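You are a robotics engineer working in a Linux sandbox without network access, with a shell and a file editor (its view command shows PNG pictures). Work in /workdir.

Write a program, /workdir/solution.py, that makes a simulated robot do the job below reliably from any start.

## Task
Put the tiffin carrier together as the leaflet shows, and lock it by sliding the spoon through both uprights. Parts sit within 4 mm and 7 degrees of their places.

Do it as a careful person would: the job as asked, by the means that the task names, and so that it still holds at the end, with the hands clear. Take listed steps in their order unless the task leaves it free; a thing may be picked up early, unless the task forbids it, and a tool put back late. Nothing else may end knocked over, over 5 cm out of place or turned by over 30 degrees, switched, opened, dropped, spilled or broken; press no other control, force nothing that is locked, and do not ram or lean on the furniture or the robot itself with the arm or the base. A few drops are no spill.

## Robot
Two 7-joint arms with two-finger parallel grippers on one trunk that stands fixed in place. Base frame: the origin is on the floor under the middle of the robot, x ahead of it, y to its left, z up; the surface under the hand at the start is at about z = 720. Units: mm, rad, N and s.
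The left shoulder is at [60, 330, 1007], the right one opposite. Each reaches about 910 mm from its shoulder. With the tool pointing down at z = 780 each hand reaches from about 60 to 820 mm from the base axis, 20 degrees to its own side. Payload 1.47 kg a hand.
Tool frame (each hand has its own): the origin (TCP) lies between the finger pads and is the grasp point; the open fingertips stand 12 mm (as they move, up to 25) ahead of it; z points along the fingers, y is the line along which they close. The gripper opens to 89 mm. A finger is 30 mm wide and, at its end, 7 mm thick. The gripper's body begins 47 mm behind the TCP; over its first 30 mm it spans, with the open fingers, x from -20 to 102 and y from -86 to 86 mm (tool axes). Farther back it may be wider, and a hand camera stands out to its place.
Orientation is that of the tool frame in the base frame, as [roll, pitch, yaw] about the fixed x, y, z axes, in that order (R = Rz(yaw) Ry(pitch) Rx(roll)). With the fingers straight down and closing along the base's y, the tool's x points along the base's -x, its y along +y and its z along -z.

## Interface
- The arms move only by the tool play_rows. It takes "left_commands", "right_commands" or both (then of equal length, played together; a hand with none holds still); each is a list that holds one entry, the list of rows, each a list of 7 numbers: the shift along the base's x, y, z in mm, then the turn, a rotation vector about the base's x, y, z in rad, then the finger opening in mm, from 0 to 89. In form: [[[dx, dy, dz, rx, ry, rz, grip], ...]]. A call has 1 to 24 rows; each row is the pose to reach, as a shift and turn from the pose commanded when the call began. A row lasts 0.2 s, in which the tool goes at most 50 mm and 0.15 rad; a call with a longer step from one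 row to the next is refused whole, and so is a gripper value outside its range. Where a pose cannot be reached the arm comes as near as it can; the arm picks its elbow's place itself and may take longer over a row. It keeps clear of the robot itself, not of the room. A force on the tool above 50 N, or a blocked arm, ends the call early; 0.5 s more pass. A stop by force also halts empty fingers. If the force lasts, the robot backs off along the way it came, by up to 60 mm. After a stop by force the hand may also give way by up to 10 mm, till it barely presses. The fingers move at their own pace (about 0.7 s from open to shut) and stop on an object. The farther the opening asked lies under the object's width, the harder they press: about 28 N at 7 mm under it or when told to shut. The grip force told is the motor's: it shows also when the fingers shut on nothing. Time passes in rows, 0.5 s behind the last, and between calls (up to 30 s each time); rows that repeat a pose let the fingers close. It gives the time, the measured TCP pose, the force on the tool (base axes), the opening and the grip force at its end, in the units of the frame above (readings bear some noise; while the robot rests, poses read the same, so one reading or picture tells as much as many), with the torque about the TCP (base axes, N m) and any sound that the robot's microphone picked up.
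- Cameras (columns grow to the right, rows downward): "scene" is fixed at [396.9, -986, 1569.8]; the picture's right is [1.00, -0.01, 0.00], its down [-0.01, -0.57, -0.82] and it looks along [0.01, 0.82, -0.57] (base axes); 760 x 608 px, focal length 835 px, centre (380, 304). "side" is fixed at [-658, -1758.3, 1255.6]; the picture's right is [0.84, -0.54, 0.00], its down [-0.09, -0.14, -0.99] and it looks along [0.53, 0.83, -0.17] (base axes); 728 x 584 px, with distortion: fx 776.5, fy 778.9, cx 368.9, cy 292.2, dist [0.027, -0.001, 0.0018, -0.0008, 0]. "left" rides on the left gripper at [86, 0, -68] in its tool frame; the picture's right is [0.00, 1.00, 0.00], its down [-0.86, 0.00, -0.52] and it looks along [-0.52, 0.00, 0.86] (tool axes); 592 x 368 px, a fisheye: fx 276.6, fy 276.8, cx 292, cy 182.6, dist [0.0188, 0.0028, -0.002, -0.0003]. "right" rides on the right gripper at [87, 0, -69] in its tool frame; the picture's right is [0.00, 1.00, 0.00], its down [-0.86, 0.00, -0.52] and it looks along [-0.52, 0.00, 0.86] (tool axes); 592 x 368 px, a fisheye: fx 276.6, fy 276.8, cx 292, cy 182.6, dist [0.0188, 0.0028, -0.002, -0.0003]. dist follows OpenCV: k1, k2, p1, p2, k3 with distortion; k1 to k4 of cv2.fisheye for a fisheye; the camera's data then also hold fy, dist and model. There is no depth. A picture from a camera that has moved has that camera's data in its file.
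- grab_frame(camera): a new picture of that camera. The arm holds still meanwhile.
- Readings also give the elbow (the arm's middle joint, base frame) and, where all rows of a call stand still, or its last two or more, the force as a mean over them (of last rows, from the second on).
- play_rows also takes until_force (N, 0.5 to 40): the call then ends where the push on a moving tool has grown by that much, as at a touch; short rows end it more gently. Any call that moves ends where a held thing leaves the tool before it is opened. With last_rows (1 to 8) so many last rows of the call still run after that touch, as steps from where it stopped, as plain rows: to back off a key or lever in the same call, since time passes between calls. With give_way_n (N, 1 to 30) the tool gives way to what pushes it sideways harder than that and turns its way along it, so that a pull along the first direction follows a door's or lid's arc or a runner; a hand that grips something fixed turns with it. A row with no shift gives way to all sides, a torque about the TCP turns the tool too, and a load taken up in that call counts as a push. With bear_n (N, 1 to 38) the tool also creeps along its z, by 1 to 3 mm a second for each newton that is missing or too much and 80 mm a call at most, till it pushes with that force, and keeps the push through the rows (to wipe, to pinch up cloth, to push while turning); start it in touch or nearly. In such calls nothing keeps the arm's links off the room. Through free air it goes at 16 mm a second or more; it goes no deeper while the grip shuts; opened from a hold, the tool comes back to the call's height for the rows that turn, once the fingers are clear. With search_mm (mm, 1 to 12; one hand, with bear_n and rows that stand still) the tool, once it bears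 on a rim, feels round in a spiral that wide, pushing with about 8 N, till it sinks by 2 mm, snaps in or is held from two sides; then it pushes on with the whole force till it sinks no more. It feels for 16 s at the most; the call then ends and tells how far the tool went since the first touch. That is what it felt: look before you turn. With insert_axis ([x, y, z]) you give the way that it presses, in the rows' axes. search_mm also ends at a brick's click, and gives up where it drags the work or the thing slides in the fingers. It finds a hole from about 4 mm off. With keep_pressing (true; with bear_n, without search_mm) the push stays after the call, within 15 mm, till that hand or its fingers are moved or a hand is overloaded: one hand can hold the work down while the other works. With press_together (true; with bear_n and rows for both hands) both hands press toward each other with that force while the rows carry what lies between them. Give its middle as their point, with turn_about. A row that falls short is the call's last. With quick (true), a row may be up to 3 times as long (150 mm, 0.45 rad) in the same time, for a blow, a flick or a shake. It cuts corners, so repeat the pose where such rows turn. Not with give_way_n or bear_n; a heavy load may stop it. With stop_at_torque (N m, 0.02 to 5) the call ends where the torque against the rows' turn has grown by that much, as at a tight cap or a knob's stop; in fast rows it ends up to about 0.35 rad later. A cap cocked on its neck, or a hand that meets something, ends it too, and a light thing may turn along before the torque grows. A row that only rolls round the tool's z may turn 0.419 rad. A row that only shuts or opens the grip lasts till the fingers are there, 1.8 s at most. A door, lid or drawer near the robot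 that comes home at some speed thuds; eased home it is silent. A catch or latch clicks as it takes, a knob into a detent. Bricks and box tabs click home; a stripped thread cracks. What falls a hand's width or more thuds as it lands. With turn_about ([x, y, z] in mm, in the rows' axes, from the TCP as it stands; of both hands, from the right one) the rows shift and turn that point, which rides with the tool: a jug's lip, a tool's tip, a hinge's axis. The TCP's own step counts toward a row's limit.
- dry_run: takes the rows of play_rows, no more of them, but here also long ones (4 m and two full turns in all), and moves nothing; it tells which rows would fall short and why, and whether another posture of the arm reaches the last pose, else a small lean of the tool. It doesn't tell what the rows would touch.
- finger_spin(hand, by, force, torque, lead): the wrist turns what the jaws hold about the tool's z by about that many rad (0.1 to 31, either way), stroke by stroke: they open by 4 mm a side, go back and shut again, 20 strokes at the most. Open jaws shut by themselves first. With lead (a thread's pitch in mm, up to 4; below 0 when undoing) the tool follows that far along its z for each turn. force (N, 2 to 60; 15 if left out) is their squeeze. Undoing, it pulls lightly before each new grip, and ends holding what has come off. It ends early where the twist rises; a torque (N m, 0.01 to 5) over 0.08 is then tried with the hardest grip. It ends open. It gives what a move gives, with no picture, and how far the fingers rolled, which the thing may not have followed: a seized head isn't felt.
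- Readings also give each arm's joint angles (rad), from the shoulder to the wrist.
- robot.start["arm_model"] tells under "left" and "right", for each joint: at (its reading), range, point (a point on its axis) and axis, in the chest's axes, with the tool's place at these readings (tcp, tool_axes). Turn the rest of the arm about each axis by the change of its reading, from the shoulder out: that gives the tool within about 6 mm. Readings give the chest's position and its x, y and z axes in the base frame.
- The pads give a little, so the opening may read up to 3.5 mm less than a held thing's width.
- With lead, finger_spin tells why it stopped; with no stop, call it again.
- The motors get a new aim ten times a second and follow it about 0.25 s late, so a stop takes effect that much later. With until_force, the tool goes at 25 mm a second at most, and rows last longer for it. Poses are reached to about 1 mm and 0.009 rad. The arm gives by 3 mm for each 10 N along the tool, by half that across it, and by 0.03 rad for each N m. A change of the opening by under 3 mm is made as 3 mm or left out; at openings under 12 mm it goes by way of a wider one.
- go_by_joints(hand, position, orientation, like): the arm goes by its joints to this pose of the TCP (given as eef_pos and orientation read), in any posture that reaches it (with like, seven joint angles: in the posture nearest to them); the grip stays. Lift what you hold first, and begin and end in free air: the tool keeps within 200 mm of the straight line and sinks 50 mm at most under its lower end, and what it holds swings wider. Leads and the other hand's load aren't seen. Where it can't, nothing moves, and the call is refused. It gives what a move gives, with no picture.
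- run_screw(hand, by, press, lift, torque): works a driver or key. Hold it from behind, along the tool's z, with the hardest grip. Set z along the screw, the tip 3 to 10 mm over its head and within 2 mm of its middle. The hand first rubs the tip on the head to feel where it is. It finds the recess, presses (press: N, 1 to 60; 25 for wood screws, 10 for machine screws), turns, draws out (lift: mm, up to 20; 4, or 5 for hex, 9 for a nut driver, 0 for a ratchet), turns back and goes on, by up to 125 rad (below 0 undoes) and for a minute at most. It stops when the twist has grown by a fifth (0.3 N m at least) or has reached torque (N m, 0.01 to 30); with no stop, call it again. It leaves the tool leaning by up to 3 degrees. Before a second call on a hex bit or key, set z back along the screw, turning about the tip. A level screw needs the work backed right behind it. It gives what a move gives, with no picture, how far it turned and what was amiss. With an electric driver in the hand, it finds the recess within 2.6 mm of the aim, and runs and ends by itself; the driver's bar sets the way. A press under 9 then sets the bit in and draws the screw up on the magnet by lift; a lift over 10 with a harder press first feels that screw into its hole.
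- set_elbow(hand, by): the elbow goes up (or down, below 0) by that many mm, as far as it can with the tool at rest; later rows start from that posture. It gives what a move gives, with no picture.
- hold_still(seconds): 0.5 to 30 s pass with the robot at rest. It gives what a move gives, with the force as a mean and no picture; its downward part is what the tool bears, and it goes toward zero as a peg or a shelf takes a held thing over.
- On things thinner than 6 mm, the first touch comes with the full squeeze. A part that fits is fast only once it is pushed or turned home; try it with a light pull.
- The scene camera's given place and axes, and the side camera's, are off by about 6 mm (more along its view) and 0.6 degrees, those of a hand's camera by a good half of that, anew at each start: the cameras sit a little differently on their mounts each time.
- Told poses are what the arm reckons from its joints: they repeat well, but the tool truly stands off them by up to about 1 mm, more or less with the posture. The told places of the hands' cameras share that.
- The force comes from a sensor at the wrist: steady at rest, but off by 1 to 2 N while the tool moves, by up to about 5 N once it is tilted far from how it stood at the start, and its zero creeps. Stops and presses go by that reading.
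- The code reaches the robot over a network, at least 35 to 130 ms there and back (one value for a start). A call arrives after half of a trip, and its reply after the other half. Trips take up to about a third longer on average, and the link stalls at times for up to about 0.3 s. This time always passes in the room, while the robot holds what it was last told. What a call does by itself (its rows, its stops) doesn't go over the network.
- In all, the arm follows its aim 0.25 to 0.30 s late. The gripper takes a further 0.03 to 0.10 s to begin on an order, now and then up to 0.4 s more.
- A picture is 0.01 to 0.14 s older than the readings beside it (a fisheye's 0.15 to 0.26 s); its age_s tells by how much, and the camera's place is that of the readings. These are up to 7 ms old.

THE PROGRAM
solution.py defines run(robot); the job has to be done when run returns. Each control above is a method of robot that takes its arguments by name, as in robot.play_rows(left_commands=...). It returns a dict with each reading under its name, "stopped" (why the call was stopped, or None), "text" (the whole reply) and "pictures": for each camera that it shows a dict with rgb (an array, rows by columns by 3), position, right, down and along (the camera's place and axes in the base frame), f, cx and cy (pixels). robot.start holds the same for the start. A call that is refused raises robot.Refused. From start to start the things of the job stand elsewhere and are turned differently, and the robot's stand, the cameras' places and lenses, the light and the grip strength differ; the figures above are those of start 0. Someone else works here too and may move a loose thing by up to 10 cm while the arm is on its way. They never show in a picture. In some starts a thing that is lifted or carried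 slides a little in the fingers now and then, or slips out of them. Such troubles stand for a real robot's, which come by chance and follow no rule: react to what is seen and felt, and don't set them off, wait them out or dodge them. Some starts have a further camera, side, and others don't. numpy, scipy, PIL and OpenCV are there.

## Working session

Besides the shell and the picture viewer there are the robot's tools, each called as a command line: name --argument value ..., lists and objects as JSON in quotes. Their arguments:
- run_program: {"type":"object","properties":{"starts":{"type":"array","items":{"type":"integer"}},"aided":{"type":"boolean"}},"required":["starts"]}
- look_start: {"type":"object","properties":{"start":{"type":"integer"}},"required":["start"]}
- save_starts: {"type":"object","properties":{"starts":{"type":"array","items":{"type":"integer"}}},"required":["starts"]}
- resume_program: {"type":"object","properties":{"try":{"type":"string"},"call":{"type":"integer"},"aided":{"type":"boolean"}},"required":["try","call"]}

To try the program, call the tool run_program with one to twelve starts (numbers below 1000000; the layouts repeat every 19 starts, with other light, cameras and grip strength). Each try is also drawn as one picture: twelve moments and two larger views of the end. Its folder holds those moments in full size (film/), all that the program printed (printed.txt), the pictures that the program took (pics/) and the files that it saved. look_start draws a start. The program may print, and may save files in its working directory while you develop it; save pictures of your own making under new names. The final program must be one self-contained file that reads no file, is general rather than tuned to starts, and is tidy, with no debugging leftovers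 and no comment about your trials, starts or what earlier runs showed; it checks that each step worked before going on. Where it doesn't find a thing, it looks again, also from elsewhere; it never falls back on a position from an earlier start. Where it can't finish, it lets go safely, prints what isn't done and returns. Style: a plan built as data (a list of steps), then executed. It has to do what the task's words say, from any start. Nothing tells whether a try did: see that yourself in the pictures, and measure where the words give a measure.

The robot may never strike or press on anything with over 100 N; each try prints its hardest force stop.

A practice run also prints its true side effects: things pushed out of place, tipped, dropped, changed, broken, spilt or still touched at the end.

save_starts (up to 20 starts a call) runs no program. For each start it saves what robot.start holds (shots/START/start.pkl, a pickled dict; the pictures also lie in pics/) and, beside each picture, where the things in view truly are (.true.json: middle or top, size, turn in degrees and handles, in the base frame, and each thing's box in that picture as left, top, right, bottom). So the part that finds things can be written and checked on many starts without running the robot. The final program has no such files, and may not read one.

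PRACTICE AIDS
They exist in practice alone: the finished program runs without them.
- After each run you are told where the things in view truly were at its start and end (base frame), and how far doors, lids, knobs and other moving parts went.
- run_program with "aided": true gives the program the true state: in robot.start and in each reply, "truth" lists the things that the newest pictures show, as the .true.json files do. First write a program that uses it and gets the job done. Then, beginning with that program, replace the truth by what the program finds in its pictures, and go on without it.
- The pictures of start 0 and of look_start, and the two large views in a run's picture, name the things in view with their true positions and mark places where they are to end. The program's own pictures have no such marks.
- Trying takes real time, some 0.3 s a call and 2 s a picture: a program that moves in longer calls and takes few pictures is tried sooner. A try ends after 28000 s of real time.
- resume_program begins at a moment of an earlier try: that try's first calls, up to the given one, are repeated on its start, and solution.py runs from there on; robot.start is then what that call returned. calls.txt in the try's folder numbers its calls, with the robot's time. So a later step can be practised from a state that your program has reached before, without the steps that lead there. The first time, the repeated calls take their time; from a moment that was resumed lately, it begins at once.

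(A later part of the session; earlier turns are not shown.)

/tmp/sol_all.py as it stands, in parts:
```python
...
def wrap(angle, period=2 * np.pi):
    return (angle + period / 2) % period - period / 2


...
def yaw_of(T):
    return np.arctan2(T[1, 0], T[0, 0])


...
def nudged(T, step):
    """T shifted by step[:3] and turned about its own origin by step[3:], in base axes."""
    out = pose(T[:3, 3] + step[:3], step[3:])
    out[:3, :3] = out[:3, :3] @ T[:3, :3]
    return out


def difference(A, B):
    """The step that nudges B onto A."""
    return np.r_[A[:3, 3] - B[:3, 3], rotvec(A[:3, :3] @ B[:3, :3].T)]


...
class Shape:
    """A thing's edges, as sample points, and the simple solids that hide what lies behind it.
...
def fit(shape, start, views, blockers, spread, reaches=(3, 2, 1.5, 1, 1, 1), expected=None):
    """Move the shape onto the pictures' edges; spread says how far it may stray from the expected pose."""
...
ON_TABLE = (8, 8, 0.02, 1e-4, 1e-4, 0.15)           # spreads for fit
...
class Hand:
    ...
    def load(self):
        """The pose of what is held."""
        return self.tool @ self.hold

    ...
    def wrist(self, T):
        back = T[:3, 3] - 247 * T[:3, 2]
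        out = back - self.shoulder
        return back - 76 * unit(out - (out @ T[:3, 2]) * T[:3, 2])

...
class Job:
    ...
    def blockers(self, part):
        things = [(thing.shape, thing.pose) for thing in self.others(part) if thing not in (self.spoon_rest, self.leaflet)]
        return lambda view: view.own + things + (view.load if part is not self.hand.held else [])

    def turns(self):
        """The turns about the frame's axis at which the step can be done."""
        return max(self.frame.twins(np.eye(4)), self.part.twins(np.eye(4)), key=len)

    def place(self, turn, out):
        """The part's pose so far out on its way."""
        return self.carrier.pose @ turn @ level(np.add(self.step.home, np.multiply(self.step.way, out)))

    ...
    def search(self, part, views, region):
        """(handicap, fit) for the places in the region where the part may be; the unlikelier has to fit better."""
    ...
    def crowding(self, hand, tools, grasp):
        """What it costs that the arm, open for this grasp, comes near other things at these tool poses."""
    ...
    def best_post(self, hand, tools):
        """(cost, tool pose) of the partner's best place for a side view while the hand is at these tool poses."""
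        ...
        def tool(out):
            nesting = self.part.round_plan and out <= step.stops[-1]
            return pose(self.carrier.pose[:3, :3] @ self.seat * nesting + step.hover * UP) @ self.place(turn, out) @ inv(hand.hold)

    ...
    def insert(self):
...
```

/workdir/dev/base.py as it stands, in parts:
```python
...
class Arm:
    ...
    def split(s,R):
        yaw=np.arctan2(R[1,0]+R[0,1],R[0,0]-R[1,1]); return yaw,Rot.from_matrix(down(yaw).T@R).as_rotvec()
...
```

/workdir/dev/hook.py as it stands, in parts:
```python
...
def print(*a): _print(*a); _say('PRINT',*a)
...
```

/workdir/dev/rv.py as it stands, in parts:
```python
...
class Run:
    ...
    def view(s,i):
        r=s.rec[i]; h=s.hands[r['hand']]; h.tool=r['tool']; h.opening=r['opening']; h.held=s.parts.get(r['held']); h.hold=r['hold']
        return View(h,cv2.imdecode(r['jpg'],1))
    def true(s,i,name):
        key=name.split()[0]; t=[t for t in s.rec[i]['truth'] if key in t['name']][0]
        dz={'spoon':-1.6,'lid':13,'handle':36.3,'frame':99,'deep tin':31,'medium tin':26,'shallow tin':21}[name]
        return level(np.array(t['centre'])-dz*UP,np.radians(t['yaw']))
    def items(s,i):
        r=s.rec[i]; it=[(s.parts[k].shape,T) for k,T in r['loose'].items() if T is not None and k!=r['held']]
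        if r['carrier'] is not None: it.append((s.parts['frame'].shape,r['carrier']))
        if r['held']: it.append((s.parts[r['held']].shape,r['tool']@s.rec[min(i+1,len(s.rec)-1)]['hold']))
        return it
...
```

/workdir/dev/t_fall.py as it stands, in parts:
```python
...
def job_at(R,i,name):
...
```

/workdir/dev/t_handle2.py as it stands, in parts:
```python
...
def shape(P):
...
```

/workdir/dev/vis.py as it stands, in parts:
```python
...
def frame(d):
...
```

View /tmp/a.png

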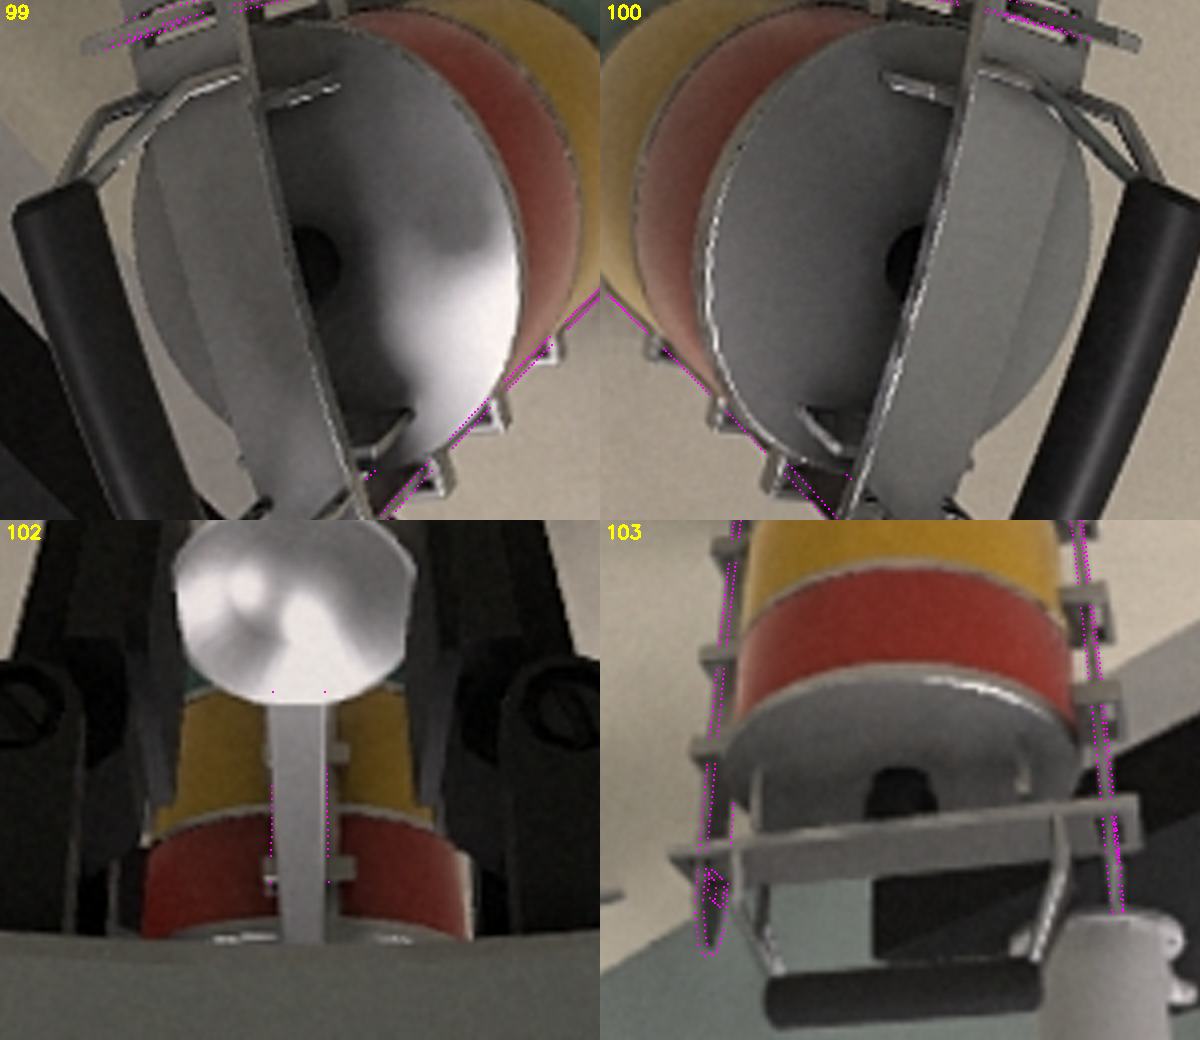

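```bash
cd /workdir && cat > dev/t_align2.py <<'E'
# compare ways of estimating the frame's pose before an insertion
import sys,re; sys.path.insert(0,'/workdir/dev')
from t_fall import *
from collections import defaultdict
res=defaultdict(list)
for f in sorted(glob.glob('runs/0[12]*/log.txt')):
    if int(f[5:8]) not in map(int,sys.argv[2:]): continue
    R=Run(f.split('/')[1]); step=None; ids=None; cases=[]
    for l in open(f):
        if 'STEP' in l: step=l.split('STEP ')[1].strip()
        m=re.search(r'spot carrier \[(\d+), (\d+)\] True',l)
        if m: ids=[int(m[1]),int(m[2])]
        m=re.search(r'check \[(\d+)',l)
        if m and ids:
            ids.append(int(m[1]))
            if len(ids)==4: cases.append((step,ids)); ids=None
    for step,ids in cases:
        if step=='lid': continue
        try: true=R.true(ids[-1],'frame')
        except Exception: continue
        job=job_at(R,ids[-1],step); c=job.carrier; views=[R.view(i) for i in ids]
        for v,i in zip(views,ids): v.load=[(job.part.shape,v.tool@R.rec[i+1]['hold'])] if R.rec[i+1]['hand']==R.rec[i]['hand'] else v.load
        bl=job.blockers(c); st=[(c.shape,c.pose)]; sb=lambda v:bl(v)+st
        T0=R.rec[ids[0]]['carrier']; T0=nudged(true,np.r_[0.7,-0.7,0,0,0,0.01])
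        w2=fit(c.shape,T0,views[:2],bl,ON_TABLE).pose; w4=fit(c.shape,w2,views,bl,ON_TABLE,(1.5,1,1,1)).pose
        f2=fit(job.frame.shape,w2,views[:2],sb,ON_TABLE,(1.5,1,1,1)).pose; f4=fit(job.frame.shape,w2,views,sb,ON_TABLE,(1.5,1,1,1)).pose
        both=Shape(); both.solids=c.shape.solids; both.samples=np.vstack([c.shape.samples,job.frame.shape.samples,job.frame.shape.samples])
        b4=fit(both,w2,views,bl,ON_TABLE,(1.5,1,1,1)).pose
        est=dict(w2=w2,w4=w4,f2=f2,f4=f4,b4=b4,mid=nudged(w4,difference(f4,w4)/2))
        for k,T in est.items():
            D=inv(true)@T; res[step,k].append((D[0,3],D[1,3],wrap(yaw_of(D),np.pi)*60))
pickle.dump(dict(res),open(sys.argv[1],'wb'))
E
(python dev/t_align2.py /tmp/al1.pkl 14 12 & python dev/t_align2.py /tmp/al2.pkl 16 20; wait) 2>&1 | tail; cat > /tmp/al.py <<'E'
import pickle,numpy as np
A,B=(pickle.load(open(f'/tmp/al{i}.pkl','rb')) for i in (1,2))
for k in B:
    a=np.array(A.get(k,[])+B[k]); lat=np.abs(a[:,1])+np.abs(a[:,2])
    print(k,len(a),'rms x,y,yaw*60',np.sqrt((a**2).mean(0)).round(2),'mean',a.mean(0).round(2),'lat p50/p90/max',np.percentile(lat,(50,90,100)).round(2))
E
python /tmp/al.py
```

```text
('deep tin', 'w2') 49 rms x,y,yaw*60 [0.52 0.63 0.56] mean [0.01 0.22 0.2 ] lat p50/p90/max [0.77 1.63 3.08]
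('deep tin', 'w4') 49 rms x,y,yaw*60 [0.44 0.6  0.43] mean [0.01 0.15 0.07] lat p50/p90/max [0.59 1.7  2.57]
('deep tin', 'f2') 49 rms x,y,yaw*60 [0.52 0.66 0.6 ] mean [0.01 0.23 0.22] lat p50/p90/max [0.83 1.85 3.1 ]
('deep tin', 'f4') 49 rms x,y,yaw*60 [0.43 0.57 0.43] mean [0.01 0.16 0.04] lat p50/p90/max [0.58 1.45 2.56]
('deep tin', 'b4') 49 rms x,y,yaw*60 [0.44 0.6  0.43] mean [0.01 0.15 0.07] lat p50/p90/max [0.59 1.69 2.56]
('deep tin', 'mid') 49 rms x,y,yaw*60 [0.44 0.59 0.41] mean [0.01 0.16 0.05] lat p50/p90/max [0.55 1.48 2.56]
('medium tin', 'w2') 48 rms x,y,yaw*60 [0.53 0.77 0.52] mean [-0.07  0.15  0.13] lat p50/p90/max [0.91 2.06 2.94]
('medium tin', 'w4') 48 rms x,y,yaw*60 [0.49 0.74 0.42] mean [-0.05  0.14  0.06] lat p50/p90/max [0.79 1.79 2.57]
('medium tin', 'f2') 48 rms x,y,yaw*60 [0.5  0.72 0.67] mean [-0.07  0.23  0.26] lat p50/p90/max [0.88 2.04 3.39]
('medium tin', 'f4') 48 rms x,y,yaw*60 [0.42 0.57 0.4 ] mean [-0.06  0.12  0.05] lat p50/p90/max [0.67 1.45 1.99]
('medium tin', 'b4') 48 rms x,y,yaw*60 [0.46 0.61 0.4 ] mean [-0.06  0.13  0.06] lat p50/p90/max [0.69 1.43 1.85]
('medium tin', 'mid') 48 rms x,y,yaw*60 [0.45 0.62 0.4 ] mean [-0.06  0.13  0.05] lat p50/p90/max [0.69 1.53 1.92]
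('shallow tin', 'w2') 46 rms x,y,yaw*60 [0.61 0.84 0.6 ] mean [0.09 0.09 0.16] lat p50/p90/max [1.13 1.97 3.36]
('shallow tin', 'w4') 46 rms x,y,yaw*60 [0.54 0.84 0.58] mean [0.08 0.09 0.17] lat p50/p90/max [1.1  1.94 3.22]
('shallow tin', 'f2') 46 rms x,y,yaw*60 [0.55 0.68 0.86] mean [0.02 0.25 0.37] lat p50/p90/max [0.75 2.29 4.28]
('shallow tin', 'f4') 46 rms x,y,yaw*60 [0.45 0.68 0.54] mean [0.02 0.04 0.1 ] lat p50/p90/max [0.67 1.75 2.95]
('shallow tin', 'b4') 46 rms x,y,yaw*60 [0.47 0.74 0.59] mean [0.05 0.09 0.14] lat p50/p90/max [0.81 1.99 3.32]
('shallow tin', 'mid') 46 rms x,y,yaw*60 [0.47 0.68 0.53] mean [0.05 0.06 0.14] lat p50/p90/max [0.8  1.78 2.56]
('handle', 'w2') 45 rms x,y,yaw*60 [0.61 0.86 0.51] mean [ 0.22 -0.    0.13] lat p50/p90/max [0.99 1.92 2.48]
('handle', 'w4') 45 rms x,y,yaw*60 [0.7  0.92 0.55] mean [ 0.26 -0.05  0.19] lat p50/p90/max [1.12 1.98 2.36]
('handle', 'f2') 45 rms x,y,yaw*60 [0.39 0.67 0.96] mean [0.12 0.1  0.5 ] lat p50/p90/max [1.1  2.17 3.59]
('handle', 'f4') 45 rms x,y,yaw*60 [0.39 0.6  0.66] mean [0.12 0.01 0.21] lat p50/p90/max [0.9  1.79 2.96]
('handle', 'b4') 45 rms x,y,yaw*60 [0.53 0.82 0.57] mean [ 0.19 -0.03  0.15] lat p50/p90/max [0.97 1.99 2.41]
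('handle', 'mid') 45 rms x,y,yaw*60 [0.5  0.72 0.58] mean [ 0.19 -0.02  0.2 ] lat p50/p90/max [1.05 1.89 2.47]
('spoon', 'w2') 49 rms x,y,yaw*60 [0.5  0.67 0.53] mean [ 0.13 -0.1   0.16] lat p50/p90/max [1.05 1.45 1.62]
('spoon', 'w4') 49 rms x,y,yaw*60 [0.52 0.65 0.51] mean [ 0.13 -0.09  0.19] lat p50/p90/max [1.04 1.44 1.87]
('spoon', 'f2') 49 rms x,y,yaw*60 [0.43 0.87 0.97] mean [0.05 0.04 0.29] lat p50/p90/max [1.03 2.98 3.8 ]
('spoon', 'f4') 49 rms x,y,yaw*60 [0.44 0.52 0.44] mean [ 0.05 -0.12  0.18] lat p50/p90/max [0.78 1.35 1.78]
('spoon', 'b4') 49 rms x,y,yaw*60 [0.47 0.6  0.47] mean [ 0.09 -0.1   0.21] lat p50/p90/max [0.86 1.43 1.84]
('spoon', 'mid') 49 rms x,y,yaw*60 [0.46 0.55 0.46] mean [ 0.09 -0.11  0.19] lat p50/p90/max [0.82 1.31 1.65]
```

```bash
cd /workdir && python - <<'E'
import sys; sys.path.insert(0,'/workdir/dev')
from t_fall import *
R=Run('020_start124'); job=job_at(R,68,'spoon'); h=job.hand; h.held=job.part; h.hold=R.rec[69]['hold']
print(R.rec[69]['tool'][:3,3], 'reach at view 69',norm(h.wrist(R.rec[69]['tool'])-h.shoulder))
for turn in job.turns():
    tools=[job.place(turn,o)@inv(h.hold) for o in np.linspace(0,165,4)]
    print([ (T[:3,3].round(0),round(norm(h.wrist(T)-h.shoulder),1)) for T in tools], max(map(h.strain,tools)), job.crowding(h,tools,job.part.grasps[0]), job.best_post(h,tools)[0])
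    T=tools[-1].copy()
    for p in ((666.8,89.4,929.5),(671,89.3,926.8)):
        T[:3,3]=p; print('   ',norm(h.wrist(T)-h.shoulder))
m=R.start['arm_model']['left']; P=np.array(m['point']); print(h.shoulder, norm(P[3]-P[0]),norm(P[4]-P[3]),norm(P[6]-P[5]),P[6]-P[5],np.array(m['tcp'])-P[6])
E
awk '$1>=262 && $1<=300' runs/020_start124/log.txt | grep -v "take_stock\|PRINT" | cut -c1-200 | head -20
```

```text
[ 645.3  103.6 1014. ] reach at view 69 646.6131627353197
[(array([334., 166., 900.]), np.float64(235.3)), (array([281., 178., 900.]), np.float64(194.2)), (array([227., 190., 900.]), np.float64(160.8)), (array([173., 202., 900.]), np.float64(139.3))] 5.454717366538641 1.343610483044636 0.2036773825304991
    553.1082265796178
    556.1593691315619
[(array([520., 124., 900.]), np.float64(498.2)), (array([574., 112., 900.]), np.float64(550.1)), (array([627., 100., 900.]), np.float64(602.6)), (array([681.,  88., 900.]), np.float64(655.4))] inf 1.3436104830446503 0.8951243570372497
    649.4316996796608
    652.5024556157856
[  60.   330.1 1007. ] 297.6490215001554 351.1336640084514 123.17442916449825 [ 55.2 -52.3 -96.9] [   0.2   -0.1 -149.8]
262 574s play_rows  ['left hand out of reach, approached as far as the arm can: row 2 (row 2: the arm is stretch'] [678.8 90.5 920.7] F [-0.10 0.30 0.00] w 27.2
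265 578s hold [69] spoon kept 0.38[0.88 0.21]73 slid 0.80[0.88 0.68]81 NEW [-74.0 -0.1 20.5] [0.0 -12.4 0.1] w 27.2 err [0.2 -0.6 0.7] yaw -0.3 tilt 3.4/9
266 582s    TRUE spoon in tool [-74.0 -0.2 23.8 -0.2 8.0] [1002.0, 1013.0] tool [631 175 1014] w 27.2
271 601s play_rows stopped in row 9 (left hand): the force on the tool changed by as much [] [630.5 174.3 748.0] F [-0.20 0.30 1.00] w 27.2
271 601s    TRUE spoon in tool [-75.3 1.2 14.6 0.8 11.0] [734.0, 766.0] tool [630 174 748] w 27.2
271 601s let go [-173.6 -150.4 23.9] TRULY [172.8 149.7 31.6] yaw -76 tilt 11
272 602s    TRUE spoon at [630.0 252.0 744.0 -89.0 0.0] [741.0, 747.0] tool [630 174 748] w 46.4
273 605s === put down True [630.0 251.2 745.6]
278 612s spot spoon [70, 71] True  last 0.79[0.79 0.76]231 [629.7 252.0 745.6] -88.7 err [-0.3 0.0 0.0] yaw 0.3 tilt 0.0/0
278 612s home spoon False [154.76 213.08 1.32] TRULY [173.5 150.9 25.6] yaw -76 tilt 0
279 612s === grasp spoon left [77.3 0.0 6.0] [-0.15 -0.00 -0.99] [0.99 -0.00 -0.15] twin 0
283 625s spot spoon [72] True 1:0.81[0.81 0.77]125 1:0.36[0.51 0.25]125 0:0.81[0.81 0.77]125 last 0.81[0.81 0.77]125 [629.7 251.7 745.6] -88.7 err [-0.3 -0.3 0.0] yaw 0.3 tilt 0.0/0
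286 630s spot spoon [73] True  last 0.81[0.82 0.75]84 [629.9 252.0 745.6] -88.8 err [-0.1 -0.0 0.0] yaw 0.2 tilt 0.0/0
289 635s    TRUE spoon in tool [-75.4 -0.3 18.3 -0.1 0.0] [766.0, 772.0] tool [631 175 776] w 27.5
290 635s hold [74] spoon kept 0.78[0.77 0.74]74 slid 0.79[0.77 0.75]74 NEW [-75.5 -0.1 16.3] [-0.0 -7.9 -0.0] w 27.5 err [-0.1 -0.2 0.4] yaw 0.1 tilt 0.5/0
291 639s    TRUE spoon in tool [-74.6 -0.8 21.4 -0.2 4.0] [996.0, 1012.0] tool [631 175 1014] w 27.5
292 644s    TRUE spoon in tool [-74.4 -0.6 21.7 0.3 12.0] [989.0, 1015.0] tool [414 263 1013] w 26.9
293 644s hold [75] spoon kept 0.46[0.53 0.36]73 slid 0.53[0.51 0.50]81  [-75.5 -0.1 16.3] [-0.0 -7.9 -0.0] w 26.9 err [-0.5 -0.4 3.9] yaw 0.7 tilt 0.1/12
295 648s hold [76] spoon kept 0.35[0.73 0.19]73 slid 0.86[0.83 0.82]79 NEW [-75.1 -0.6 20.1] [-0.0 -12.3 -0.3] w 26.9 err [-0.9 0.0 0.0] yaw 0.5 tilt 4.3/12
295 648s spot carrier [76] True 1:0.61[0.68 0.55]644 0:0.61[0.69 0.55]645 last 0.61[0.69 0.55]645 [426.9 145.2 720.1] 167.1 err [-0.1 1.2 0.1] yaw 0.1 tilt 0.0/0
```

```bash
cd /workdir && wc -l src/*.py
```

```text
  430 src/a_geometry.py
  259 src/b_vision.py
  192 src/c_parts.py
  204 src/d_hand.py
  650 src/e_job.py
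 1735 total
```

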